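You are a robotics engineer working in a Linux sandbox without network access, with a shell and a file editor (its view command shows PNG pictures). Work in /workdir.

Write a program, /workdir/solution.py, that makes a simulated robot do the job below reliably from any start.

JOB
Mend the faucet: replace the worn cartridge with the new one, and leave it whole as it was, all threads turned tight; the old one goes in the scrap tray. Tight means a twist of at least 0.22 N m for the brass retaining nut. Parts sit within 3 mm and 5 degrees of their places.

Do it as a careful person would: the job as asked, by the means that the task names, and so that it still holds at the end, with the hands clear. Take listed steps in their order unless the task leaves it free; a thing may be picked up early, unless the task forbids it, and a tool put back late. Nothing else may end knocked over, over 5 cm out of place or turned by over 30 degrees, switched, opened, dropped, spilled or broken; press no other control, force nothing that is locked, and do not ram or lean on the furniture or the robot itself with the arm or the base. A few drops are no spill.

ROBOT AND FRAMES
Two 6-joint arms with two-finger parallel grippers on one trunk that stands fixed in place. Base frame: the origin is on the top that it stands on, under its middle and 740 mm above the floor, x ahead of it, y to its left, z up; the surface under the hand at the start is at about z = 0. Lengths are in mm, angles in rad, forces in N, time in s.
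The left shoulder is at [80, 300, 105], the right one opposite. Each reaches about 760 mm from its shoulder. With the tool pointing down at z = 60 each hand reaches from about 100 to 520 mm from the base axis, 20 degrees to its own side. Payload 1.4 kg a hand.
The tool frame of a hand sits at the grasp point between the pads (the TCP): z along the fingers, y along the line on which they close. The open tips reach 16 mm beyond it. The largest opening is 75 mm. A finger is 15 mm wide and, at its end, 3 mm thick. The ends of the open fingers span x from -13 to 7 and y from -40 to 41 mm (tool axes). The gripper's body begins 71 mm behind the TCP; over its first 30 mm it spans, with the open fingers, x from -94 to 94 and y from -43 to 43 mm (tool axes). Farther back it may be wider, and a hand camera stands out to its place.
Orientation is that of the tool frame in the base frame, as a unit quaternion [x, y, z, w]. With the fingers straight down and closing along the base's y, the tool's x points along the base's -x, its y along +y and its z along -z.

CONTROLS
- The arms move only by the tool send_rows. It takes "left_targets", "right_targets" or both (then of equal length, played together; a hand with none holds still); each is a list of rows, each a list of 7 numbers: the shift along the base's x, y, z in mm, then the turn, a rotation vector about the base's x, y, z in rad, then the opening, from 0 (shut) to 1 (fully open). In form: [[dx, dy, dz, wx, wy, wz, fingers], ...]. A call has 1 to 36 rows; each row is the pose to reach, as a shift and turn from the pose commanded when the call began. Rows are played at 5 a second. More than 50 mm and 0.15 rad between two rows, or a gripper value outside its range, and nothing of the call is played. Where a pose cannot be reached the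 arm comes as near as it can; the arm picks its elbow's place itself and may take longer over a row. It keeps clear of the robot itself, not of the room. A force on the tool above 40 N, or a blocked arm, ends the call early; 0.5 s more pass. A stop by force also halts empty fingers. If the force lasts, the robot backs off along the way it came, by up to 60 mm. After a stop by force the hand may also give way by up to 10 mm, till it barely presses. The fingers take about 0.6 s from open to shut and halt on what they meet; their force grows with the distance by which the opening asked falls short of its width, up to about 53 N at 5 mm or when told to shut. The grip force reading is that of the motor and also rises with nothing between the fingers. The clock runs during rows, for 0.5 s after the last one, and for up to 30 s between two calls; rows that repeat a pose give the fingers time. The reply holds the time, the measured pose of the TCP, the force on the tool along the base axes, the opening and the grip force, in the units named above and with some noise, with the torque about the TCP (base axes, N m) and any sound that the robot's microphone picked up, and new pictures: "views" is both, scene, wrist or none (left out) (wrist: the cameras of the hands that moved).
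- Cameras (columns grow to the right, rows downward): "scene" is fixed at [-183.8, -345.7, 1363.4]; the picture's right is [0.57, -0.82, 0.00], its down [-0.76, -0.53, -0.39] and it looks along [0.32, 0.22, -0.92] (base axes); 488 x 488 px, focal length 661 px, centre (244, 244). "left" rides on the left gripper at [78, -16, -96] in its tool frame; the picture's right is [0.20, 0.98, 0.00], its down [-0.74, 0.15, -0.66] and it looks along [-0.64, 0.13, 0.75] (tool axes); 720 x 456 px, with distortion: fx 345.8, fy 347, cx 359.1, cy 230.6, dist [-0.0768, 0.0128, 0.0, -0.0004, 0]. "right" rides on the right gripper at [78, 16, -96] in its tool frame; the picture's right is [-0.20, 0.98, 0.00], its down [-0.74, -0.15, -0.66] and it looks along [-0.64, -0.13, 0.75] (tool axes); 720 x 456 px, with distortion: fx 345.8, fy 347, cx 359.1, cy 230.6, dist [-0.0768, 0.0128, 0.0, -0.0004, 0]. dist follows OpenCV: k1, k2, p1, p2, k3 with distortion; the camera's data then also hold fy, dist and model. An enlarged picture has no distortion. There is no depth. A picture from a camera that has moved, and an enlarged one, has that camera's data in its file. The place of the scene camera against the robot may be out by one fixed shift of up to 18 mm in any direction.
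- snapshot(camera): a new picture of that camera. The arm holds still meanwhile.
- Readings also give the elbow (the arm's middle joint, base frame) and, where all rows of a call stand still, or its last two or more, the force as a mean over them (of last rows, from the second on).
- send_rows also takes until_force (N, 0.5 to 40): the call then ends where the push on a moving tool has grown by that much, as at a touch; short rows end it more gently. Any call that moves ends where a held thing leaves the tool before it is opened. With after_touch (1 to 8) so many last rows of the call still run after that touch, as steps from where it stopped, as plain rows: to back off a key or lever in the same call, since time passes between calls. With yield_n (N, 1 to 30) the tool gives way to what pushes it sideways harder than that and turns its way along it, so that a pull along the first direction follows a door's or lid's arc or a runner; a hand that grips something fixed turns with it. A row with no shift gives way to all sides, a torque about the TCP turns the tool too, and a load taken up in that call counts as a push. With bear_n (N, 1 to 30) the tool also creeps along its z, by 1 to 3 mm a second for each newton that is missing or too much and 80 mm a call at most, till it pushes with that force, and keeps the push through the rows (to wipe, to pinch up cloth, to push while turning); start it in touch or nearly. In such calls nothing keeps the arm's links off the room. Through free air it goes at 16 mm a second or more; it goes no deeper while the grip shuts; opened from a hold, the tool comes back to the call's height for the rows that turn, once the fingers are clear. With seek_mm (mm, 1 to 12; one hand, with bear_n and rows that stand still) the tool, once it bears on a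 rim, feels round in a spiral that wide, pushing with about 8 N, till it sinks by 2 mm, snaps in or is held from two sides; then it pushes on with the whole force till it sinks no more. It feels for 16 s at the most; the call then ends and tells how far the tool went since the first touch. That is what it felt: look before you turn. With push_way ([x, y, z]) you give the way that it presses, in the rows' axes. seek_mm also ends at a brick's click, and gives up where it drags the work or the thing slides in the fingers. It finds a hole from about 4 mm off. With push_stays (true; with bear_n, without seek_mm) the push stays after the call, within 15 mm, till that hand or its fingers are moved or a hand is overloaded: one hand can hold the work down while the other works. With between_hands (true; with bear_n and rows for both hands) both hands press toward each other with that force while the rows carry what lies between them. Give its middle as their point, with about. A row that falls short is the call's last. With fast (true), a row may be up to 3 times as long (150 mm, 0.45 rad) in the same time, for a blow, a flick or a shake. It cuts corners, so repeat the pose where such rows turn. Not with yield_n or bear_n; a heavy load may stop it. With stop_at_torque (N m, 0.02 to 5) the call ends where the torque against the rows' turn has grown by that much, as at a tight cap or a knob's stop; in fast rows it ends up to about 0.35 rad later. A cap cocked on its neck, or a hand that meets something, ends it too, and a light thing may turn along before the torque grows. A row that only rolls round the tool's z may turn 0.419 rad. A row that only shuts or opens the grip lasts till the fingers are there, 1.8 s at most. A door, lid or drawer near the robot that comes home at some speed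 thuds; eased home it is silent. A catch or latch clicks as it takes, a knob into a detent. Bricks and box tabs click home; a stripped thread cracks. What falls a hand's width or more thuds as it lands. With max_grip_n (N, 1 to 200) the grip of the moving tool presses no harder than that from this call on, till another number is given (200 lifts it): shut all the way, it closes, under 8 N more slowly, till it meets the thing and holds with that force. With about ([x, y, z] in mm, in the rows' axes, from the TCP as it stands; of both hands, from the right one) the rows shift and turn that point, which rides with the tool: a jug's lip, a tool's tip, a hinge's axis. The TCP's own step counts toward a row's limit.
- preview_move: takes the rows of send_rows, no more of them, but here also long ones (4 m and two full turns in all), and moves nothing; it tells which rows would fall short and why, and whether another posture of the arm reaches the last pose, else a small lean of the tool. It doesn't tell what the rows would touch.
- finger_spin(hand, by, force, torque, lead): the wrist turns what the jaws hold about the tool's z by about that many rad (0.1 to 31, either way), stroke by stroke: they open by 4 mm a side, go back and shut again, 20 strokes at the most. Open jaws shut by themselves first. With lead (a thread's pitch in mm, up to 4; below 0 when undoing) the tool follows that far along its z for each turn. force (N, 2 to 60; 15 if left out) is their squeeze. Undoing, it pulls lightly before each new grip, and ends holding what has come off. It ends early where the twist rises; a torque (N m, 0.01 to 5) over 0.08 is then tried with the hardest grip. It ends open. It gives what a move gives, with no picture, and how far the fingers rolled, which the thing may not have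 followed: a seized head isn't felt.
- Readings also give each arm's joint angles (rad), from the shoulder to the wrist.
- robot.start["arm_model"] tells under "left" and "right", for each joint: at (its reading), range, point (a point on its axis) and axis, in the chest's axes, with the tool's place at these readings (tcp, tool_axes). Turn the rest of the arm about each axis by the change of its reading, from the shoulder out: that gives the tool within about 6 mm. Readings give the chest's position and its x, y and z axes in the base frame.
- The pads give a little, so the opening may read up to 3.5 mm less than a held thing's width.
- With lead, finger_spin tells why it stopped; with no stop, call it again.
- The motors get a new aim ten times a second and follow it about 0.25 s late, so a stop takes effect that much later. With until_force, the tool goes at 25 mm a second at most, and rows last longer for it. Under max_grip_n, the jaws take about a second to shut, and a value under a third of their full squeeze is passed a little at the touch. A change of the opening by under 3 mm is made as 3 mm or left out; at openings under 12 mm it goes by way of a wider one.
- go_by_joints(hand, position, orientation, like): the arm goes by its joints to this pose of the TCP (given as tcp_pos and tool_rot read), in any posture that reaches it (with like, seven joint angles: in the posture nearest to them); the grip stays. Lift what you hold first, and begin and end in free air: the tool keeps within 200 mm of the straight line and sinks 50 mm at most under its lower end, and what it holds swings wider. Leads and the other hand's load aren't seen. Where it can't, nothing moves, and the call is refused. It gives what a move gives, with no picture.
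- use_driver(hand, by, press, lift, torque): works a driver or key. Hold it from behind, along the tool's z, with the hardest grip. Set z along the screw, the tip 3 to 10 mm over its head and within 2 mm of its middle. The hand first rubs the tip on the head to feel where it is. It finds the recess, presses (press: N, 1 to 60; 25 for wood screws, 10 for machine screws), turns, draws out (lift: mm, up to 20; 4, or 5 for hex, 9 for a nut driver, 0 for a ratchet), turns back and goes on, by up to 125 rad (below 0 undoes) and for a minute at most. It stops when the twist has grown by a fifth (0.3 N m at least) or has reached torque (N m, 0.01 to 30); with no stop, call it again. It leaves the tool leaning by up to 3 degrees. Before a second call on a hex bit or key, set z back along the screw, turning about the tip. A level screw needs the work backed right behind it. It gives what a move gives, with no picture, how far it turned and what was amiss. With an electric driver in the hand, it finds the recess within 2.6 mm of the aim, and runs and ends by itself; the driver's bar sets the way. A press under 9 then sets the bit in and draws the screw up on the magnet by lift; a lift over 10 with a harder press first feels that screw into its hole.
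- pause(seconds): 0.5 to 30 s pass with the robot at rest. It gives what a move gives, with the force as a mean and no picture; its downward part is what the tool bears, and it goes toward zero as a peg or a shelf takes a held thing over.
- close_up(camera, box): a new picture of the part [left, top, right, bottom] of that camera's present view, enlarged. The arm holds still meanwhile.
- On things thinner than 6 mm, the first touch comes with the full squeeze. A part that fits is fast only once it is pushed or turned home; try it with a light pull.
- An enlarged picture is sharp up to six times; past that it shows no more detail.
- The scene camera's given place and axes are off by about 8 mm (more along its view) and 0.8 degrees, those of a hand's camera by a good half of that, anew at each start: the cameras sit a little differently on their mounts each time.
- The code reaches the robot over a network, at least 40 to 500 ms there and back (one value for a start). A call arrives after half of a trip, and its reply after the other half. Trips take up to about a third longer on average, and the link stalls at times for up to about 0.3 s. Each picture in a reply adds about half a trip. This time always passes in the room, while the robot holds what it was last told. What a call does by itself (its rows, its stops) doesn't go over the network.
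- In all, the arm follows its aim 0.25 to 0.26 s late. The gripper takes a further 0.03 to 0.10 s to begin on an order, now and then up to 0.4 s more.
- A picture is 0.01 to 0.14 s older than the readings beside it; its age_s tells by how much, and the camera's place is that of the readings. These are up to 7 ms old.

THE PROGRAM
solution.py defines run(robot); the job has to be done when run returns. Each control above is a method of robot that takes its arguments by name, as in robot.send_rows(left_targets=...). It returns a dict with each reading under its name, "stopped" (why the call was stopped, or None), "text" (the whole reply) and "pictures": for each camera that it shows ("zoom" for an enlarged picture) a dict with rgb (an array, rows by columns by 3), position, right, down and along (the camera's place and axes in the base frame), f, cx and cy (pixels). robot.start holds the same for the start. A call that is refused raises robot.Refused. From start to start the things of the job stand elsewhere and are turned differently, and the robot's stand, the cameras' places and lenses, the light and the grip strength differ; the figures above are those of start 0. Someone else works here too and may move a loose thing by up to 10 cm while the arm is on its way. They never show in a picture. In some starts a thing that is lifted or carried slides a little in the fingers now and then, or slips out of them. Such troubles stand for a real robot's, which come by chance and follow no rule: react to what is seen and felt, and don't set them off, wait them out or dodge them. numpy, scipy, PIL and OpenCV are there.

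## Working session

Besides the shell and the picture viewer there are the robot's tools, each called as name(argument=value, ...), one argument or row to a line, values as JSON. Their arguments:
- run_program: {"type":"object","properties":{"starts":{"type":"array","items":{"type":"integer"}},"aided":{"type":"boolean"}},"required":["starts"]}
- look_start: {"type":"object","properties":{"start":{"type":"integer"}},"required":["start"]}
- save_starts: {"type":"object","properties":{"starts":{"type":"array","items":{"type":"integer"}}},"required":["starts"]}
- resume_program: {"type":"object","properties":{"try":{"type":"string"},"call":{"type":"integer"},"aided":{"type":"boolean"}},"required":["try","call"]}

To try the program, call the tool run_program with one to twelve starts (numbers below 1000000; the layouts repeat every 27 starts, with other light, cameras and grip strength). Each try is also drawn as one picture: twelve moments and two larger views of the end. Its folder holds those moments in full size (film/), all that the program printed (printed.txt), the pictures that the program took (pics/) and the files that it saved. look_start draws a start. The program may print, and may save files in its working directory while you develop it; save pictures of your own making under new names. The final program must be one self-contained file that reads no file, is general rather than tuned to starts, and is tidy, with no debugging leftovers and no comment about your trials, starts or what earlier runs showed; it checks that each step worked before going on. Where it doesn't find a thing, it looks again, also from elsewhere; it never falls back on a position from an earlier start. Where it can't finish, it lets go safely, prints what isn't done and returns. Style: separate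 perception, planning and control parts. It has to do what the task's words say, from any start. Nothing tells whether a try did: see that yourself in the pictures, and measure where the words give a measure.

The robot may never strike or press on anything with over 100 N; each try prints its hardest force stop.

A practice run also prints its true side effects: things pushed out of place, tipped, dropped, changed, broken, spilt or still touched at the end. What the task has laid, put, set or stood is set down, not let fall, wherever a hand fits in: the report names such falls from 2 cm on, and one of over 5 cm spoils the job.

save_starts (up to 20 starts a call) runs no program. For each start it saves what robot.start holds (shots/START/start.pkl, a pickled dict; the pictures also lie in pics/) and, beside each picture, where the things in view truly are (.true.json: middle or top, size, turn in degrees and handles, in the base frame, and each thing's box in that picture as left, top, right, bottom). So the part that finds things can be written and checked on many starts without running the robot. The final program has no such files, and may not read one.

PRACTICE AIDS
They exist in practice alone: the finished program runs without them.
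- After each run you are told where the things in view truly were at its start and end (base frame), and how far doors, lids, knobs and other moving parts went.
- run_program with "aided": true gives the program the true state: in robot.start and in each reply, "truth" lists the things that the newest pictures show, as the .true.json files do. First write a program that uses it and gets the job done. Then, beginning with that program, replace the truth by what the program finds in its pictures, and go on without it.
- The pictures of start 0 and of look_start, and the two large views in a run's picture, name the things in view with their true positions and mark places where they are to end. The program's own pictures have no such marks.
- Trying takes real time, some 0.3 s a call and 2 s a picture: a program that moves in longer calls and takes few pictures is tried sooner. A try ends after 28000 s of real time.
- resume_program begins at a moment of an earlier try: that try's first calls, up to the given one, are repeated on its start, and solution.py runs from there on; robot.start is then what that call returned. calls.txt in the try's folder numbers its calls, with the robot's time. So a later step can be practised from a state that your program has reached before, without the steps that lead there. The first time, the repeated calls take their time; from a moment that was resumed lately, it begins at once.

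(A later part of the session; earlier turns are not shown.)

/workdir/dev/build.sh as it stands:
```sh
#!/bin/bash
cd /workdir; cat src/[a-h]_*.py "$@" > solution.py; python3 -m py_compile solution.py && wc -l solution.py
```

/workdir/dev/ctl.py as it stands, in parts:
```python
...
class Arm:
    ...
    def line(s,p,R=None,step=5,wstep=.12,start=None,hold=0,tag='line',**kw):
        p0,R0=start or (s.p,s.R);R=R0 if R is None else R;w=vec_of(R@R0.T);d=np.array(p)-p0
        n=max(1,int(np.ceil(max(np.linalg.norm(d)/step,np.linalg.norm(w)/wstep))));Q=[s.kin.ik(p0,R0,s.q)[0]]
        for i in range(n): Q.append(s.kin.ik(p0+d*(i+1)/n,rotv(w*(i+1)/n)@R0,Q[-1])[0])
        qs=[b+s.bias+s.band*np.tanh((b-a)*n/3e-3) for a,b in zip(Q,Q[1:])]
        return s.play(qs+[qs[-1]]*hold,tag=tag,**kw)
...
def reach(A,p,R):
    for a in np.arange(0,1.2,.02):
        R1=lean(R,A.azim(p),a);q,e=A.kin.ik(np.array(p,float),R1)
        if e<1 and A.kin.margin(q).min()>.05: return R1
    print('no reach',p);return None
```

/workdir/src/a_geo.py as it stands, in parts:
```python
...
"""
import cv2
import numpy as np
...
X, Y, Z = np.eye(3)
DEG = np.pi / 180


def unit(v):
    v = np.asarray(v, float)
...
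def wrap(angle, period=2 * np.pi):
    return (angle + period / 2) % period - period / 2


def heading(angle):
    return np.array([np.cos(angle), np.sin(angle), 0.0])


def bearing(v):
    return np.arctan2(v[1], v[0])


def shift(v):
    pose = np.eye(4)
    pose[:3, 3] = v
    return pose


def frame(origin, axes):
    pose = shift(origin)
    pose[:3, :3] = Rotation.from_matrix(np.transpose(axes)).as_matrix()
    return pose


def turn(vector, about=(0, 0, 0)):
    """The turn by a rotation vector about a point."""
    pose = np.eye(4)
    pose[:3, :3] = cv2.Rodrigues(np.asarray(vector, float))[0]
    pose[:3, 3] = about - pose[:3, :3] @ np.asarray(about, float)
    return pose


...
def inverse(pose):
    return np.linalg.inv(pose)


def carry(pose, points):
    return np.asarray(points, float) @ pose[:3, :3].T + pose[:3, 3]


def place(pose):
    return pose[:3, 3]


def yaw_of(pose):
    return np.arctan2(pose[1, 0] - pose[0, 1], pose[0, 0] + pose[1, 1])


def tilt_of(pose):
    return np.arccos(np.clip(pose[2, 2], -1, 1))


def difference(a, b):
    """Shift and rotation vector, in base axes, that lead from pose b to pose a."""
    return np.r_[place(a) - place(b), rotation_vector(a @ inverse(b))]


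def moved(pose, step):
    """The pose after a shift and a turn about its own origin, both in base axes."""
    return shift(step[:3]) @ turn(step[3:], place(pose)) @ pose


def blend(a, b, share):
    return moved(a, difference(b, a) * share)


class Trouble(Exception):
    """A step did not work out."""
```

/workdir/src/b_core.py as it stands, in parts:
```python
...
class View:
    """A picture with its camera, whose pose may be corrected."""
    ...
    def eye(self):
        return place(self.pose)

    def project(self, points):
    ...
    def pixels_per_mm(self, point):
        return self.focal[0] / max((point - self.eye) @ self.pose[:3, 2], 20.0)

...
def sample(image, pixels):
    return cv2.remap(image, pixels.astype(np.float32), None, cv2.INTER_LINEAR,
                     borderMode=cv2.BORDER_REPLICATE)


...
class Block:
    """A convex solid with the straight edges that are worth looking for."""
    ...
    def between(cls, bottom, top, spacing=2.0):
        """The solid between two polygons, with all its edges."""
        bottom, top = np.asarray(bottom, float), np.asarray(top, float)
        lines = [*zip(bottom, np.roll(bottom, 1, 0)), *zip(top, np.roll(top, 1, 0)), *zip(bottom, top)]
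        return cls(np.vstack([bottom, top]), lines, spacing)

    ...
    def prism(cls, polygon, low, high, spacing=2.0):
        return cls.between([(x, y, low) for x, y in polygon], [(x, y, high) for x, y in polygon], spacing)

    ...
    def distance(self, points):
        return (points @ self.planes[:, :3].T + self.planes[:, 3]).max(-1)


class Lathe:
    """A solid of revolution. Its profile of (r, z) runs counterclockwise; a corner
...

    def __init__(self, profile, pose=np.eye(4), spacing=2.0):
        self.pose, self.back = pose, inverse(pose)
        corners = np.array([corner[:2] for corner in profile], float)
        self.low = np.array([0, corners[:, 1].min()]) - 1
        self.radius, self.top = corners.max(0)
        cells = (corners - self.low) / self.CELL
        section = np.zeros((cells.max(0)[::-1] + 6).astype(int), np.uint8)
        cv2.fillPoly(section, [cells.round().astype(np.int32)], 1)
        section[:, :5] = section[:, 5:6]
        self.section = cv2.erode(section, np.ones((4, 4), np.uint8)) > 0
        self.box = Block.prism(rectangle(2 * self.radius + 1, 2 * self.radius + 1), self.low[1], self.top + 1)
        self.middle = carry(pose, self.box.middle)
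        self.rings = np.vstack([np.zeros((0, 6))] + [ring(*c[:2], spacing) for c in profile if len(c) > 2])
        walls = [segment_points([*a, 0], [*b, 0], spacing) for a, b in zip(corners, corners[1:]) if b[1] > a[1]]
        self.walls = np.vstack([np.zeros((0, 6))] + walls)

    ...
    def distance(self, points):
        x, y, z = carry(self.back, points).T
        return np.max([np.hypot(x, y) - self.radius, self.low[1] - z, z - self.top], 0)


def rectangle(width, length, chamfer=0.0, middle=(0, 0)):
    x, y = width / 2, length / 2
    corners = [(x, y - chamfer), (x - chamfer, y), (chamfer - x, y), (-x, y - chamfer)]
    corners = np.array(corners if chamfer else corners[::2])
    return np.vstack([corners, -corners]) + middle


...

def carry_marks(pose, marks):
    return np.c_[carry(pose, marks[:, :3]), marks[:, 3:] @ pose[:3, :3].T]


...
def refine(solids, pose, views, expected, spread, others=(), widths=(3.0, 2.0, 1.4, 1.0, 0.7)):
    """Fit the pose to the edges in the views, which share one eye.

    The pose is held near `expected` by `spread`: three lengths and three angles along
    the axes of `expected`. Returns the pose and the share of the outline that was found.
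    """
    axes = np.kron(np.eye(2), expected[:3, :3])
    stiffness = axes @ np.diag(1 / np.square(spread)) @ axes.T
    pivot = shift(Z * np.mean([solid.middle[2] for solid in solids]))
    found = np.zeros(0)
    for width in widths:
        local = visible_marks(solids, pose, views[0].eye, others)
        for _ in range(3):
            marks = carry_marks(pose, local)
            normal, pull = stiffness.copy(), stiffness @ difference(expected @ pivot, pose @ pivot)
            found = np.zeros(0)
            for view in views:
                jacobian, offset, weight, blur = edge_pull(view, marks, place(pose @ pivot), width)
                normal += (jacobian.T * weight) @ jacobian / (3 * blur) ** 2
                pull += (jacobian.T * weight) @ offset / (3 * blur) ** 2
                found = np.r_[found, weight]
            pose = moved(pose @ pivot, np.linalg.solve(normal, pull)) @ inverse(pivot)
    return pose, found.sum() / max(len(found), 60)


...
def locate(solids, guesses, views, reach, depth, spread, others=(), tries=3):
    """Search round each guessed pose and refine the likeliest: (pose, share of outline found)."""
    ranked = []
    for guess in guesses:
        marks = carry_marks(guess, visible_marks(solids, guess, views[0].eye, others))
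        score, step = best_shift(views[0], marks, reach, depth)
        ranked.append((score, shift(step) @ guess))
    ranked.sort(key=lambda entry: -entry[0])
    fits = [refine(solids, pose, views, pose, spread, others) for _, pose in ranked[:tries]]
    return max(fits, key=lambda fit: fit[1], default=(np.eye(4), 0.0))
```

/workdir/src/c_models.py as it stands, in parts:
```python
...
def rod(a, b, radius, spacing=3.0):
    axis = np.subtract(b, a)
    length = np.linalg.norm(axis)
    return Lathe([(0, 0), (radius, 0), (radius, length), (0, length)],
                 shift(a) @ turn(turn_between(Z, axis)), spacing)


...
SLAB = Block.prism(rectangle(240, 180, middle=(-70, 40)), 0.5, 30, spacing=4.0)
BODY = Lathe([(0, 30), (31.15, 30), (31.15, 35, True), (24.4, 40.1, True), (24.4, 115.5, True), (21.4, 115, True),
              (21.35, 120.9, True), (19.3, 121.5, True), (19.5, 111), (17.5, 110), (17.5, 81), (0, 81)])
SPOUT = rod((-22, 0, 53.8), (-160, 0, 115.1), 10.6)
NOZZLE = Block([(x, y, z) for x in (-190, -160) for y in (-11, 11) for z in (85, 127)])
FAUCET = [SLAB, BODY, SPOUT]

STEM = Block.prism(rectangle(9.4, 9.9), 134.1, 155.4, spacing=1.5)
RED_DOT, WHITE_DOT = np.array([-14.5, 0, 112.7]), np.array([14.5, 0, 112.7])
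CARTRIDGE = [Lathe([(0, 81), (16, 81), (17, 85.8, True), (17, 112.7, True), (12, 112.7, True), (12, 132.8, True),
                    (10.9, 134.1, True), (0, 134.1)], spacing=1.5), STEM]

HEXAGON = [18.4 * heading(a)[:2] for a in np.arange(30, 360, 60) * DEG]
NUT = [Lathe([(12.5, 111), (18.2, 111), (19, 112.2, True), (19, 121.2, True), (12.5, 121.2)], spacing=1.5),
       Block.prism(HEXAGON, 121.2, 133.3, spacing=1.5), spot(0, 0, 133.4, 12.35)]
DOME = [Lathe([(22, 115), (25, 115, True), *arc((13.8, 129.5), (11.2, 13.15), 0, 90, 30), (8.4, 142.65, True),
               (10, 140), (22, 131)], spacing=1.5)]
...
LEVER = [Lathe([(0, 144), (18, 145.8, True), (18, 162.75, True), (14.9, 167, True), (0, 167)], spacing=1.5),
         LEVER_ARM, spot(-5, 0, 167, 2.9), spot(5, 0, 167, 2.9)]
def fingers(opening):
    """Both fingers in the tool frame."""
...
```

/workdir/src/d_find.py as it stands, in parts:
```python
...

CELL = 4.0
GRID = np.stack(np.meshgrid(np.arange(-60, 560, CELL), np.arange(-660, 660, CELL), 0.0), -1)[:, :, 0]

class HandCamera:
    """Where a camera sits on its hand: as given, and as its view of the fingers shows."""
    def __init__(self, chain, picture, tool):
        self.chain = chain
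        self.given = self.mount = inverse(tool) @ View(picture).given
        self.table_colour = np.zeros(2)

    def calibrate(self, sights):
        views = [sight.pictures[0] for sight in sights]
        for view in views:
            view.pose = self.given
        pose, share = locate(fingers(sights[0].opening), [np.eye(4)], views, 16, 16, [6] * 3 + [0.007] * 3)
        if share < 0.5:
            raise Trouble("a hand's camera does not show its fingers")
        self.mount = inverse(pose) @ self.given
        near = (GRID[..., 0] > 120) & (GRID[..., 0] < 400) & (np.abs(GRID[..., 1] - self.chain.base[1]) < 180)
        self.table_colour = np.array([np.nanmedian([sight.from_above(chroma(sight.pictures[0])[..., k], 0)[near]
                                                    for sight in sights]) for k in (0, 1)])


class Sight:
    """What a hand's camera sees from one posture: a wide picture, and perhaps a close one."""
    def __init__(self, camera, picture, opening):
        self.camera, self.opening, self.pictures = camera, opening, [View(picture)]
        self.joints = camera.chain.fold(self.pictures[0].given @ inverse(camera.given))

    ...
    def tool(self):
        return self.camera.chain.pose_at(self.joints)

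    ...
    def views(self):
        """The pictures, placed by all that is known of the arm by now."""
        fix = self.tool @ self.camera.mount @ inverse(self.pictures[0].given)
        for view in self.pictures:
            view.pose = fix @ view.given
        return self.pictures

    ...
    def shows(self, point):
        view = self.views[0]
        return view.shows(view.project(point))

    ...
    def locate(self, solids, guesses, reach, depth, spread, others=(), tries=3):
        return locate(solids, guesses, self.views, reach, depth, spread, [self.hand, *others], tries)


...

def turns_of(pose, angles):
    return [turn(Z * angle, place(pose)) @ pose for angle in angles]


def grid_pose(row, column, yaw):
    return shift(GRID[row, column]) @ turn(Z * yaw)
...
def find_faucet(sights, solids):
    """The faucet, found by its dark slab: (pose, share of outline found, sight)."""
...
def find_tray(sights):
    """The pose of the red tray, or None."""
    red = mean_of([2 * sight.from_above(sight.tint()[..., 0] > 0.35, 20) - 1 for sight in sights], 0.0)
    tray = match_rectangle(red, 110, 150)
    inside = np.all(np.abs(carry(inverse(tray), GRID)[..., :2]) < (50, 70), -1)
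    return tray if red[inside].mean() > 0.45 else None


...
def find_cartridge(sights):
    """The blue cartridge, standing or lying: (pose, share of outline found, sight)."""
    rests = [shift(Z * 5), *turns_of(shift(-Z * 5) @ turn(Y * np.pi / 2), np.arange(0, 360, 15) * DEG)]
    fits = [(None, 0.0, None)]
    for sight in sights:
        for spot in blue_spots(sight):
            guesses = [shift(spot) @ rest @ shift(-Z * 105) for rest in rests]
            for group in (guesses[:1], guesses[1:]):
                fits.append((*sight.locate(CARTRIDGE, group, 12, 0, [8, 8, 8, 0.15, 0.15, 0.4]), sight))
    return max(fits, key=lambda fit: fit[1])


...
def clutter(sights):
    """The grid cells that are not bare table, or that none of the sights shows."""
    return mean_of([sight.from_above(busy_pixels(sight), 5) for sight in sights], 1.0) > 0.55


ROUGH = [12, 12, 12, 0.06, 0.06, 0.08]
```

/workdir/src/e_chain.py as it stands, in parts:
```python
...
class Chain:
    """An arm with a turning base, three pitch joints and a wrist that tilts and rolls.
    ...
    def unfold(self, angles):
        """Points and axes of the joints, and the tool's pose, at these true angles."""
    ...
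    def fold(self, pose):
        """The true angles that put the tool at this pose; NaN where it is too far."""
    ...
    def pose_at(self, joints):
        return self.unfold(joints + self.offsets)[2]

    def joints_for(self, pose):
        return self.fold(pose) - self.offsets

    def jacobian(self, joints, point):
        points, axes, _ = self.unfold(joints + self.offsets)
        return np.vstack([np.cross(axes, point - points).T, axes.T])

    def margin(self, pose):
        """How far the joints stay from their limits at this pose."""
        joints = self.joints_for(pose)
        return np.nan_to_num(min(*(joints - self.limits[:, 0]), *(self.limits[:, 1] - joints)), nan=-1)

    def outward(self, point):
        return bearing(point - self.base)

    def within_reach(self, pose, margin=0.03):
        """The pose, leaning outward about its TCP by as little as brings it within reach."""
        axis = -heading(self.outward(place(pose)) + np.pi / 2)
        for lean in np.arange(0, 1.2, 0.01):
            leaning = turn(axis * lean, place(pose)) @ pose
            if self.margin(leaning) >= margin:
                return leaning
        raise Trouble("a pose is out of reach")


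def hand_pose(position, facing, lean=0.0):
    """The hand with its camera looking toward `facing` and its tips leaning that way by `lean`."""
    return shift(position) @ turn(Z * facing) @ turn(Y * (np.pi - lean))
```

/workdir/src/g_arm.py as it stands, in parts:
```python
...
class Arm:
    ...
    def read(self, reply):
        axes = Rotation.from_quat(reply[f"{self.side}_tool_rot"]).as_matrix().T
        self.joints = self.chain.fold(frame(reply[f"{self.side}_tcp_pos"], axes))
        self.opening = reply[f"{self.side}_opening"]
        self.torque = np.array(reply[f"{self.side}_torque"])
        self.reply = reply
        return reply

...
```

```bash
cd /workdir; python3 - <<'E'
import re
def sub(path, old, new):
    s=open(path).read(); assert s.count(old)==1,(path,old,s.count(old)); open(path,'w').write(s.replace(old,new))
sub('src/a_geo.py','''class Trouble(Exception):
    """A step did not work out."""
''','''def raised(pose, lift):
    return shift(Z * lift) @ pose


def turns_of(pose, angles):
    return [turn(Z * angle, place(pose)) @ pose for angle in angles]


class Trouble(Exception):
    """A step did not work out."""
''')
sub('src/a_geo.py','''DEG = np.pi / 180
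''','''DEG = np.pi / 180
HOME = np.eye(4)
ALL_ROUND = np.arange(0, 360, 15) * DEG
''')
sub('src/d_find.py','''def turns_of(pose, angles):
    return [turn(Z * angle, place(pose)) @ pose for angle in angles]


''','')
sub('src/b_core.py','''    The pose is held near `expected` by `spread`: three lengths and three angles along
    the axes of `expected`. Returns the pose and the share of the outline that was found.
    """
    axes = np.kron(np.eye(2), expected[:3, :3])
''','''    The pose is held near `expected` by `spread`: three lengths along the base's axes and three
    angles about its own. Returns the pose and the share of the outline that was found.
    """
    axes = np.eye(6)
    axes[3:, 3:] = expected[:3, :3]
''')
sub('src/b_core.py','''        ranked.append((score, shift(step) @ guess))
    ranked.sort(key=lambda entry: -entry[0])
    fits = [refine(solids, pose, views, pose, spread, others) for _, pose in ranked[:tries]]
    return max(fits, key=lambda fit: fit[1], default=(np.eye(4), 0.0))''','''        ranked.append((score, shift(step) @ guess, guess))
    ranked.sort(key=lambda entry: -entry[0])
    fits = [refine(solids, pose, views, guess, spread, others) for _, pose, guess in ranked[:tries]]
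    return max(fits, key=lambda fit: fit[1], default=(HOME, 0.0))''')
sub('src/b_core.py','''    pivot = shift(Z * np.mean([solid.middle[2] for solid in solids]))
''','''    pivot = shift(middle_of(solids))
''')
sub('src/b_core.py','''def carry_marks(pose, marks):''','''def middle_of(solids):
    """The point on the z axis that is level with the solids' middles."""
    return Z * np.mean([solid.middle[2] for solid in solids])


def carry_marks(pose, marks):''')
sub('src/b_core.py','def __init__(self, profile, pose=np.eye(4), spacing=2.0):','def __init__(self, profile, pose=HOME, spacing=2.0):')
sub('src/c_models.py','''STEM = Block.prism(rectangle(9.4, 9.9), 134.1, 155.4, spacing=1.5)
RED_DOT, WHITE_DOT = np.array([-14.5, 0, 112.7]), np.array([14.5, 0, 112.7])
CARTRIDGE = [Lathe([(0, 81), (16, 81), (17, 85.8, True), (17, 112.7, True), (12, 112.7, True), (12, 132.8, True),
                    (10.9, 134.1, True), (0, 134.1)], spacing=1.5), STEM]
''','''CARTRIDGE = [Lathe([(0, 81), (16, 81), (17, 85.8, True), (17, 112.7, True), (12, 112.7, True), (12, 132.8, True),
                    (10.9, 134.1, True), (0, 134.1)], spacing=1.5), rod(Z * 134.1, Z * 155.4, 5.6)]
''')
sub('src/d_find.py','''CELL = 4.0
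''','''ROUGH = [25, 25, 12, 0.06, 0.06, 0.08]
CELL = 4.0
''')
sub('src/d_find.py','''

ROUGH = [12, 12, 12, 0.06, 0.06, 0.08]
''','')
sub('src/d_find.py','[np.eye(4)], views, 16, 16, [6] * 3 + [0.007] * 3)','[HOME], views, 16, 16, [10] * 3 + [0.007] * 3)')
sub('src/d_find.py','''    rests = [shift(Z * 5), *turns_of(shift(-Z * 5) @ turn(Y * np.pi / 2), np.arange(0, 360, 15) * DEG)]''','''    rests = [shift(Z * 5), *turns_of(shift(-Z * 5) @ turn(Y * np.pi / 2), ALL_ROUND)]''')
sub('src/d_find.py','[8, 8, 8, 0.15, 0.15, 0.4]','[12, 12, 8, 0.15, 0.15, 0.01]')
sub('src/e_chain.py','''    def within_reach(self, pose, margin=0.03):
        """The pose, leaning outward about its TCP by as little as brings it within reach."""
        axis = -heading(self.outward(place(pose)) + np.pi / 2)
        for lean in np.arange(0, 1.2, 0.01):
            leaning = turn(axis * lean, place(pose)) @ pose
            if self.margin(leaning) >= margin:
                return leaning
        raise Trouble("a pose is out of reach")
''','''    def within_reach(self, pose, pivot=(0, 0, 0)):
        """The pose, leaning outward about a point of the tool by as little as the wrist needs."""
        axis, about = -heading(self.outward(place(pose)) + np.pi / 2), carry(pose, pivot)
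        for lean in np.arange(0, 1.2, 0.005):
            leaning = turn(axis * lean, about) @ pose
            if self.joints_for(leaning)[3] <= self.limits[3, 1] - 0.03:
                return leaning
        raise Trouble("a pose is out of reach")
''')
sub('src/e_chain.py','''    return shift(position) @ turn(Z * facing) @ turn(Y * (np.pi - lean))
''','''    return shift(position) @ turn(Z * facing) @ turn(Y * (np.pi - lean))


def facing_of(tool):
    return bearing(tool[:3, 1]) - np.pi / 2
''')
E
python3 dev/t17.py
```

```text
0 2.9s 0.85 1 [ 5. -0.  0.] cart 0.64 [ 4.  1. -1.] tilt 7 stem -169 [0, 1, 1, 0, 0, 0, 0, 0, 0, 0] tray [ 1. 13.] 0
1 3.1s 0.79 1 [-6.  4. -2.] cart 0.82 [-8. -5. -0.] tilt 11 stem 7 [0, 0, 1, 1, 0, 0, 0, 0, 0, 1] tray [-4. -9.] -2
13 2.9s 0.83 1 [15.  0.  0.] cart 0.68 [17.  2.  1.] tilt 11 stem 111 [0, 1, 1, 0, 0, 0, 0, 0, 0, 1] tray [ 8. -3.] -2
18 3.0s 0.56 0 [ 1. 17.  0.] cart 0.65 [ 6. 11.  1.] tilt 8 stem 128 [0, 1, 1, 0, 0, 0, 0, 0, 0, 1] tray [-6. -5.] 3
21 3.7s 0.77 0 [-8.  6.  1.] cart 0.83 [-10.  -5.  -3.] tilt 11 stem 11 [0, 0, 1, 1, 1, 0, 0, 0, 0, 1] tray [  9. -11.] 0
23 3.2s 0.81 1 [-2. -5.  1.] cart 0.72 [ 4. 15.  2.] tilt 12 stem 67 [1, 1, 0, 0, 0, 0, 0, 0, 0, 0] tray [-6.  6.] 4
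25 2.6s 0.81 1 [-11.   3.   2.] cart 0.68 [-2.  5. -4.] tilt 10 stem -79 [1, 1, 1, 0, 0, 0, 0, 0, 0, 0] tray [-2. -1.] -2
26 4.4s 0.76 1 [-3. -6. -2.] cart 0.73 [-4. -8. -2.] tilt 8 stem -102 [0, 0, 1, 1, 0, 0, 0, 0, 0, 0] tray [-1. 24.] -5
3 4.1s 0.76 2 [-8.  1. -1.] cart 0.63 [-9. -4. -6.] tilt 90 stem 85 [0, 0, 1, 1, 0, 0, 0, 0, 0, 1] tray [-11.   6.] 1
6 3.2s 0.82 1 [ 6.  1. -1.] cart 0.72 [ 1. -8. -2.] tilt 88 stem -79 [1, 1, 0, 0, 0, 0, 0, 0, 0, 0] tray [ 9. -5.] -1
8 3.4s 0.82 1 [-0.  1. -0.] cart 0.71 [ 1. -3.  3.] tilt 11 stem 117 [0, 0, 1, 1, 0, 0, 0, 0, 0, 1] tray [-4.  6.] -1
9 4.1s 0.81 1 [3. 3. 2.] cart 0.72 [3. 8. 3.] tilt 86 stem 10 [0, 1, 1, 0, 0, 0, 0, 0, 0, 1] tray [2. 5.] -2
```

```bash
cd /workdir; cat > src/d_world.py <<'E'


# ----------------------------------------------------------------------------
# Keeping track of where things are
# ----------------------------------------------------------------------------

class Part:
    """A loose part of the faucet, with what carries it: the faucet, the table or an arm.

    width    what the opening reads when the part is held
    tips     the height in its own frame that the fingertips stay above
    facings  the ways that a hand may face to hold it
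    gates    the lifts above its seat at which it is lined up before it goes lower
    landing  the lift at which it comes to rest before it is pressed or turned home
    rest     how it stands on the table
    wobble   how far it may be turned about its own axes from where it is thought to be
    """

    facings = ALL_ROUND

    def __init__(self, name, carrier, local=HOME):
        self.name, self.carrier, self.local = name, carrier, local

    @property
    def pose(self):
        return self.carrier.pose @ self.local

    @property
    def middle(self):
        return carry(self.pose, middle_of(self.solids))

    @property
    def lift(self):
        return self.local[2, 3]

    def put(self, carrier, pose):
        self.carrier, self.local = carrier, inverse(carrier.pose) @ pose

    def seat(self, faucet, lift=0.0, yaw=0.0):
        self.carrier, self.local = faucet, raised(turn(Z * yaw), lift)

    def guesses(self, pose, spread):
        """The pose, and its turns about each axis that it may be well off about."""
        turns = [0.75 * sign * far * axis for far, axis in zip(spread[3:], HOME[:3, :3]) for sign in (1, -1)
                 if far > 0.09]
        return [pose] + [pose @ turn(vector, middle_of(self.solids)) for vector in turns]


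class Lever(Part):
    solids, width, tips, gates, landing = LEVER, 34.6, 147, (19,), 2
    facings = np.add.outer((-90, 90), np.arange(-30, 31, 10)).ravel() * DEG
    rest, wobble = turn(X * 11 * DEG, -18 * Y) @ shift(-144 * Z), (0.05, 0.05, 0.15)


class Dome(Part):
    solids, width, tips, gates, landing = DOME, 48.4, 118.5, (48, 22), 1.5
    rest, wobble = shift(-115 * Z), (0.02, 0.02, 0.002)


class Nut(Part):
    solids, width, tips, gates, landing = NUT, 31.4, 124.5, (52, 29), 6
    facings = np.arange(30, 360, 60) * DEG
    rest, wobble = shift(-111 * Z), (0.02, 0.02, 0.45)


class Cartridge(Part):
    solids, width, tips, gates, landing = CARTRIDGE, 22.7, 124.5, (52, 35), 4
    rest, wobble = shift(-77 * Z), (0.2, 0.2, 0.002)


class Table:
    """The table top, with the grid cells that fixed things take up."""

    pose = HOME

    def __init__(self, taken):
        self.taken = taken


class Faucet:
    """The faucet's pose: `pose` as the last sight showed it, and `steady` from a Kalman filter
    that also learns the joint offsets of the arms from all sights of it."""

    TOP = shift(Z * 130)
    NOISE = np.diag(np.square([1.5] * 3 + [0.008] * 3))

    def __init__(self, chains, pose):
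        self.chains = chains
        self.pose = self.steady = shift(place(pose) * (1, 1, 0)) @ turn(Z * yaw_of(pose))
        self.covariance = np.diag(np.square([0.025] * 6 * len(chains) + [40, 40, 0.1]))

    def update(self, sight, seen):
        chain, before = sight.camera.chain, sight.tool
        first = 6 * self.chains.index(chain)
        slope = np.zeros((6, len(self.covariance)))
        slope[:, first:first + 6] = -chain.jacobian(sight.joints, place(seen @ self.TOP))
        slope[[0, 1, 5], [-3, -2, -1]] = 1
        self.covariance[-3:, -3:] += np.diag(np.square([0.3, 0.3, 0.002]))
        gain = self.covariance @ slope.T @ inverse(slope @ self.covariance @ slope.T + self.NOISE)
        step = gain @ difference(seen @ self.TOP, self.steady @ self.TOP)
        self.covariance -= gain @ slope @ self.covariance
        for each, change in zip(self.chains, step[:-3].reshape(-1, 6)):
            each.offsets += change
        self.steady = moved(self.steady, [*step[-3:-1], 0, 0, 0, step[-1]])
        self.pose = sight.tool @ inverse(before) @ seen


class World:
    """All that is known of the things on the table."""

    SURE = 0.45     # share of a thing's outline that has to be found

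    def __init__(self, chains, sights):
        pose, share, sight = find_faucet(sights, FAUCET + DOME + LEVER)
        if share < self.SURE:
            raise Trouble("the faucet is not to be seen")
        self.faucet, self.table = Faucet(chains, pose), Table(clutter(sights))
        self.faucet.update(sight, pose)
        self.lever, self.dome = Lever("lever", self.faucet), Dome("dome", self.faucet)
        self.nut, self.worn = Nut("nut", self.faucet), Cartridge("worn cartridge", self.faucet)
        self.new = Cartridge("new cartridge", None)
        self.parts = [self.lever, self.dome, self.nut, self.worn, self.new]
        self.tray = None

    def bodies(self, without=()):
        """The faucet and the parts as (solids, pose)."""
        parts = [(part.solids, part.pose) for part in self.parts if part.carrier and part not in without]
        return parts + ([] if self.faucet in without else [(FAUCET, self.faucet.pose)])

    def see_faucet(self, sight, rough=False):
        """Correct the faucet's pose and the arm's joint offsets. Returns whether it was seen."""
        home = [part for part in (self.lever, self.dome, self.worn, self.new)
                if part.carrier is self.faucet and np.allclose(part.local, HOME)]
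        solids, expected = sum((part.solids for part in home), FAUCET), self.faucet.steady
        others = self.bodies(without=[self.faucet, *home])
        if rough:
            pose, share = sight.locate(solids, turns_of(expected, np.arange(-6, 7, 3) * DEG), 36, 18, ROUGH, others)
        else:
            pose, share = sight.locate(solids, [expected], 8, 4, [3, 3, 2, 0.015, 0.015, 0.02], others)
        if share >= self.SURE:
            self.faucet.update(sight, pose)
        return share >= self.SURE

    def see(self, part, sight):
        """Correct a part's pose. Returns whether it was seen about where it was thought to be."""
        if part.carrier is self.faucet:
            return self.see_faucet(sight) or self.see_faucet(sight, rough=True)
        if part.carrier is self.table:
            reach, depth, spread = 30, 8, [20, 20, 5, *part.wobble]
        else:
            reach, depth, spread = 10, 8, [2.5, 2.5, 2.5, 0.1, 0.1, min(part.wobble[2], 0.08)]
        pose, share = sight.locate(part.solids, part.guesses(part.pose, spread), reach, depth, spread,
                                   self.bodies(without=[part]))
        if share >= self.SURE:
            part.put(part.carrier, pose)
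        return share >= self.SURE

    def gauge(self, part, sight):
        """How high a part on the faucet sits above its seat, and how it is turned there."""
        spread = [0.6, 0.6, 4, 0.01, 0.01, part.wobble[2]]
        level = self.faucet.pose @ turn(Z * yaw_of(part.local))
        guesses = [guess for lift in (0, 3, 6) for guess in part.guesses(raised(level, lift), spread)]
        pose, share = sight.locate(part.solids, guesses, 0, 0, spread, self.bodies(without=[part]))
        if share < 0.7 * self.SURE:
            raise Trouble(f"the {part.name} is not to be seen on the faucet")
        local = inverse(self.faucet.pose) @ pose
        return local[2, 3], yaw_of(local)
E
cat > src/f_plan.py <<'E'


PAD = np.array([0.0, 0.0, 10.0])     # where the pads take hold, in the tool frame
HAND_BALLS = np.array([(82, 16, -104, 26), (82, -16, -104, 26), (0, 0, -110, 45), (0, 0, -180, 45),
                       (-58, 42, -56, 12), (-58, -42, -56, 12), (0, 42, -54, 12), (0, -42, -54, 12)])
TRAVEL_HEIGHT = 215


class Grip:
    """A way to hold a part: the tool's pose in the part's frame, and the width between the pads."""

    def __init__(self, height, facing, lean, width):
        self.tool = hand_pose(Z * height, facing, lean) @ shift(-PAD)
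        self.width, self.cost = width, abs(lean)


def upright_grips(part):
    return [Grip(part.tips + 5 * np.cos(lean) + 7.5 * np.sin(lean), facing, lean, part.width)
            for lean in np.array([0, 4, 8, 12, 16, 20, 25, 30, 35, 40]) * DEG for facing in part.facings]


def tipping_grips(part):
    """Grips on a lying cartridge's neck that also suit it standing."""
    return [Grip(127.5, facing, -54 * DEG, part.width) for facing in ALL_ROUND]


def flat_grips():
    """Grips from above on a lying cartridge's body."""
    return [Grip(101, facing, lean, 32.6) for facing in ALL_ROUND for lean in (-np.pi / 2, np.pi / 2)]


def obstacles_for(world, part=None):
    return [([NOZZLE], world.faucet.pose), ([POLE], HOME), *world.bodies(without=[part])]


def clearance(tool, obstacles):
    """The gap between the hand, without its fingertips, and the table or an obstacle."""
    centres = carry(tool, HAND_BALLS[:, :3])
    gaps = [centres[:, 2]]
    for solids, pose in obstacles:
        local = carry(inverse(pose), centres)
        gaps += [solid.distance(local) for solid in solids]
    return (np.min(gaps, 0) - HAND_BALLS[:, 3]).min()


def strain(chain, tool, lift, obstacles):
    """How awkward it is to go straight up from this pose; infinite where it cannot be done."""
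    tools = [tool, raised(tool, lift)]
    if abs(tool[2, 1]) > 0.2 or (margin := min(map(chain.margin, tools))) < 0.06:
        return np.inf
    if (gap := min(clearance(each, obstacles) for each in tools)) < 5:
        return np.inf
    return 0.1 * abs(chain.joints_for(tool)[5]) + 2 * max(0.12 - margin, 0) + 0.01 * max(25 - gap, 0)


def choose_grip(chain, part, grips, goals, obstacles):
    """The easiest (grip, goal) by which the arm brings the part to one of the goals, or None."""
    def cost(grip, pose):
        return strain(chain, pose @ grip.tool, part.gates[-1], obstacles)

    best, least = None, np.inf
    for start, grip in sorted(((grip.cost + cost(grip, part.pose), grip) for grip in grips), key=lambda e: e[0]):
        if start >= least:
            break
        for rank, goal in enumerate(goals):
            total = start + cost(grip, goal) + 0.1 * rank / len(goals)
            if total < least:
                best, least = (grip, goal), total
    return best


def free_places(world, chain, part, rest):
    """Poses of the part on bare table near the arm, the roomiest first."""
    free = ~world.table.taken & (np.abs(GRID[..., 1]) < 580)
    for other in world.parts:
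        if other.carrier is world.table and other is not part:
            for solid in other.solids:
                free &= np.linalg.norm((GRID - carry(other.pose, solid.middle))[..., :2], axis=2) > 32
    room = CELL * cv2.distanceTransform(np.pad(free, 1).astype(np.uint8), cv2.DIST_L2, 5)[1:-1, 1:-1]
    _, patches = cv2.connectedComponents((room > 12).astype(np.uint8))
    ahead = (np.abs(GRID - chain.base - 220 * X) < (100, 130, 1)).all(-1)
    out = np.linalg.norm(GRID - chain.base, axis=2)
    usable = np.isin(patches, patches[ahead & (room > 12)]) & (room > 40) & (out > 190) & (out < 380)
    score = np.where(usable, np.minimum(room, 75) - 0.1 * np.abs(out - 260), -np.inf)
    score -= 0.03 * np.linalg.norm(GRID - place(world.faucet.pose), axis=2)
    poses = []
    while len(poses) < 100 and np.isfinite(score.max()):
        spot = GRID[np.unravel_index(score.argmax(), score.shape)]
        score[np.linalg.norm(GRID - spot, axis=2) < 40] = -np.inf
        for pose in turns_of(shift(spot), ALL_ROUND):
            cells = (carry(pose @ rest, [solid.middle for solid in part.solids]) - GRID[0, 0])[:, :2] / CELL
            if sample(room, cells[None]).min() > 36:
                poses.append(pose @ rest)
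    return poses


def plan_turn_over(world, chain, part):
    """(grip, goal) that stands a lying cartridge up, or else lays it so that this can be done next."""
    obstacles, grips = obstacles_for(world, part), tipping_grips(part)
    plan = choose_grip(chain, part, grips, free_places(world, chain, part, part.rest), obstacles)
    if plan:
        return plan
    lying = shift(17 * Z) @ turn(Y * np.pi / 2) @ shift(-110 * Z)
    goals = [goal for goal in free_places(world, chain, part, lying)
             if min(strain(chain, goal @ grip.tool, part.gates[-1], obstacles) for grip in grips) < 0.2]
    return choose_grip(chain, part, flat_grips(), goals, obstacles)


def turning_pose(part, facing):
    """The hand straight above a part on the faucet, to turn it."""
    return hand_pose(carry(part.pose, Z * (part.tips + 5.5)), facing) @ shift(-PAD)


def turning_range(chain, part, obstacles):
    """The widest range of facings through which the hand can turn a part on the faucet."""
    facings = chain.outward(part.middle) + np.arange(-105, 106, 5) * DEG
    blocked = [-1, *np.flatnonzero([clearance(turning_pose(part, f), obstacles) < 12 for f in facings]), len(facings)]
    widest = np.argmax(np.diff(blocked))
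    if blocked[widest + 1] - blocked[widest] < 15:
        raise Trouble(f"there is no room to turn the {part.name}")
    return facings[blocked[widest] + 1], facings[blocked[widest + 1] - 1]


def route(start, end):
    """Poses that lead up from the start, and down to the end, from above everything."""
    def column(pose):
        rise = max(TRAVEL_HEIGHT - pose[2, 3], 0)
        return [raised(pose, lift) for lift in np.linspace(0, rise, int(np.ceil(rise / 35)) + 1)]

    return column(start)[1:] + column(end)[::-1]


def overview_pose(chain, azimuth, out, sense):
    """The hand high up with its camera looking down on the table beside it."""
    return hand_pose(chain.base + out * heading(azimuth) + 225 * Z, azimuth + sense * np.pi / 2, -25 * DEG)
E
cat >> src/c_models.py <<'E'
E
python3 - <<'E'
s=open('/workdir/src/c_models.py').read()
s=s.replace('''FAUCET = [SLAB, BODY, SPOUT]
''','''FAUCET = [SLAB, BODY, SPOUT]
POLE = rod((0, 0, 0), (0, 0, 500), 38)      # the robot's own post, in the base frame
''')
open('/workdir/src/c_models.py','w').write(s)
E
cat > src/g_arm.py <<'E'


# ============================================================================
# Control
# ============================================================================

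class Stopped(Trouble):
    """The robot ended a move early."""


class Dropped(Trouble):
    """A held part left the fingers."""


class Arm:
    """One arm with its gripper and its camera.

    Its joints are soft and have friction, so each is aimed a little past where it is wanted.
    """

    FRICTION = np.array([4.7, 10, 10, 9, 6, 7.3]) * 1e-3    # rad by which a moving joint trails its aim
    STIFFNESS = np.array([80, 80, 90, 10, 10, 8]) * 1e3     # N mm per rad
    ROLL = np.eye(6)[5]

    def __init__(self, robot, side):
        self.robot, self.side, self.sense = robot, side, 1 if side == "left" else -1
        start = robot.start
        self.chain = Chain(start["arm_model"][side], frame(start["chest position"], start["chest axes"]))
        self.read(start)
        self.camera = HandCamera(self.chain, start["pictures"][side], self.pose)
        self.aim, self.aim_known, self.sag = self.joints, True, np.array([0, -1, -2.5, 0, 0, 0]) * 1e-3
        self.fingers, self.held_width, self.pivot = 1.0, 0.0, PAD
        self.heard, self.retired = "", False

    def read(self, reply):
        axes = Rotation.from_quat(reply[f"{self.side}_tool_rot"]).as_matrix().T
        self.joints = self.chain.fold(frame(reply[f"{self.side}_tcp_pos"], axes))
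        self.opening, self.twist = reply[f"{self.side}_opening"], reply[f"{self.side}_torque"][2]
        self.reply = reply

    @property
    def pose(self):
        return self.chain.pose_at(self.joints)

    def rows_to(self, first, last, stride, swing):
        """Aims from one to the other that lie no farther apart than a row may."""
        for count in range(1, 200):
            aims = np.linspace(first, last, count + 1)
            poses = [self.chain.unfold(aim)[2] for aim in aims]
            steps = np.array([difference(b, a) for a, b in zip(poses, poses[1:])]).reshape(-1, 2, 3)
            if np.all(np.linalg.norm(steps, axis=2) <= (stride, swing)):
                return list(aims[1:])
        raise Trouble("a move is out of reach")

    def play(self, aims, stride=46, **options):
        """Send joint aims as rows."""
        swing = 0.42 if options.get("fast") else 0.14
        aims = np.clip(aims, self.chain.limits[:, 0] + 0.004, self.chain.limits[:, 1] - 0.004)
        aims = [aim for a, b in zip([self.aim, *aims], aims) for aim in self.rows_to(a, b, stride, swing)]
        for first in range(0, len(aims), 36):
            batch, origin = aims[first:first + 36], self.chain.unfold(self.aim)[2]
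            rows = [[*difference(self.chain.unfold(aim)[2], origin).tolist(), self.fingers] for aim in batch]
            self.read(self.robot.send_rows(**{f"{self.side}_targets": rows}, views="none", **options))
            self.heard += "".join(line for line in self.reply["text"].splitlines() if line.startswith("heard"))
            self.aim, self.retired, stopped = batch[-1], False, self.reply["stopped"]
            if stopped:
                self.aim, self.aim_known = self.joints, False
            if self.held_width and (self.opening < self.held_width - 8 or "left the tool" in str(stopped)):
                self.held_width = 0.0
                raise Dropped("a part slipped from the fingers")
            if stopped:
                raise Stopped(stopped)

    def follow(self, poses, push=0.0, **options):
        """Lead the tool through the poses, while it pushes upward with `push` newtons."""
        aims, last, lead = [], self.joints, None
        for pose in poses:
            joints = self.chain.joints_for(self.chain.within_reach(pose, self.pivot))
            give = push * self.chain.jacobian(joints, carry(pose, self.pivot))[2] / self.STIFFNESS
            lead = np.clip(give / 1.5e-3, -1, 1) if lead is None else lead
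            lead, last = np.clip(lead + (joints - last) / 1.5e-3, -1, 1), joints
            aims.append(joints - self.sag + give + lead * self.FRICTION)
        self.play(aims + aims[-1:], **options)

    def slide(self, pose, step=6.0, push=0.0):
        """Move in a straight line, by `step` mm a row."""
        start = self.pose
        way, angle = np.linalg.norm(difference(pose, start).reshape(2, 3), axis=1)
        count = int(max(way / step, angle / 0.1)) + 1
        self.follow([blend(start, pose, (k + 1) / count) for k in range(count)], push)

    def settle(self, pose):
        """Come to rest right at a pose close by: a dying tremble takes the friction out."""
        joints = self.chain.joints_for(self.chain.within_reach(pose, self.pivot))
        way = np.where(joints > self.joints, 1, -1) * self.FRICTION
        self.play([joints - self.sag + size * (-1) ** k * way for k, size in enumerate([*np.linspace(2.3, 0.5, 10), 0])])
        self.sag = self.sag + 0.6 * np.clip(self.joints - joints, -0.005, 0.005)

    def travel(self, pose):
        """Go to a pose by way of the free air above everything."""
        if not self.aim_known:
            self.follow(route(self.pose, self.pose)[:len(route(self.pose, self.pose)) // 2 + 1])
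            self.renew_aim()
        self.follow(route(self.pose, pose))

    def renew_aim(self):
        """After a stop the robot's aim is only roughly known: give it one outright."""
        aim = np.clip(self.aim, self.chain.limits[:, 0] + 0.05, self.chain.limits[:, 1] - 0.05)
        pose = self.chain.unfold(aim)[2]
        self.read(self.robot.go_by_joints(hand=self.side, position=place(pose).tolist(),
                                          orientation=Rotation.from_matrix(pose[:3, :3]).as_quat().tolist(),
                                          like=self.reply[f"{self.side}_joint angles"]))
        self.aim, self.aim_known = aim, True

    def retire(self):
        """Wait out of the other arm's way."""
        if not self.retired:
            self.travel(hand_pose(self.chain.base + 240 * heading(0.5 * self.sense) + TRAVEL_HEIGHT * Z,
                                  0.5 * self.sense))
            self.retired = True

    def roll(self, angle):
        """Turn the wrist's aim by a small angle, counterclockwise seen from above."""
        self.play([self.aim - angle * self.ROLL])

    def relax(self):
        self.play([self.joints - self.sag])

    def open_to(self, opening):
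        """Set the opening that the next move goes to."""
        self.fingers, self.held_width, self.pivot = min(opening / 75, 1.0), 0.0, PAD

    def release(self, opening):
        self.relax()
        self.open_to(opening)
        self.play([self.aim])

    def shut(self, width):
        """Shut the fingers. Returns whether they hold something of this width."""
        self.fingers = 0.0
        self.play([self.aim])
        self.held_width = self.opening if abs(self.opening - width) < 2.5 else 0.0
        return self.held_width > 0

    def look(self, point=None, radius=55):
        """Take a wide picture, and a close one round the point."""
        sight = Sight(self.camera, self.robot.snapshot(camera=self.side)["pictures"][self.side], self.opening)
        self.joints, view = sight.joints, sight.views[0]
        if point is not None and sight.shows(point):
            half = radius * view.pixels_per_mm(point)
            box = np.clip([view.project(point) - half, view.project(point) + half], 0, view.size)
            reply = self.robot.close_up(camera=self.side, box=box.ravel().tolist())
            sight.pictures.append(View(reply["pictures"]["zoom"]))
        return sight

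    def scan(self):
        """Sights of all the table round the arm."""
        sights = []
        for azimuth in self.sense * np.array([60, 30, 0, -30, -60]) * DEG:
            self.travel(overview_pose(self.chain, azimuth, 240, self.sense))
            sights.append(self.look())
        return sights

    def overview(self, point):
        """A sight of the table round a point."""
        out = np.clip(np.linalg.norm((point - self.chain.base)[:2]), 220, 400)
        self.travel(overview_pose(self.chain, self.chain.outward(point) - self.sense * 75 / out, out, self.sense))
        return self.look()
E
cat > src/h_job.py <<'E'


class Handler:
    """Takes, carries, fits and turns parts with one arm, checking each move by sight and feel."""

    HOVER = 50      # mm above a grip from where the hand looks first
    PLAY = 28       # mm by which the fingers open wider than a part

    def __init__(self, arm, world):
        self.arm, self.world = arm, world

    def look_at(self, part):
        return self.world.see(part, self.arm.look(part.middle))

    def meet_faucet(self):
        """Look at the faucet from several sides, to learn where the hand truly is."""
        seen = 0
        for roll in (0, 1.3, -1.3):
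            top = raised(self.world.faucet.steady, 222)[:3, 3]
            facing = self.arm.chain.outward(top) + roll
            pose = self.arm.chain.within_reach(hand_pose(top - 15 * heading(facing), facing))
            if self.arm.chain.margin(pose) > 0 and clearance(pose, obstacles_for(self.world)) > 25:
                self.arm.travel(pose)
                seen += self.world.see_faucet(self.arm.look(), rough=True)
        if not seen:
            raise Trouble("the faucet is not to be seen from close by")

    def search(self, part):
        """Find a part that is not where it was thought to be."""
        sights = self.arm.scan()
        if part is self.world.new:
            pose, share, _ = find_cartridge(sights)
            if share >= World.SURE:
                return part.put(self.world.table, pose)
        raise Trouble(f"the {part.name} is not to be found")

    def hover(self, part, grip):
        """Go above a grip. Returns whether the part is still there for it."""
        before = part.middle
        self.arm.open_to(grip.width + self.PLAY)
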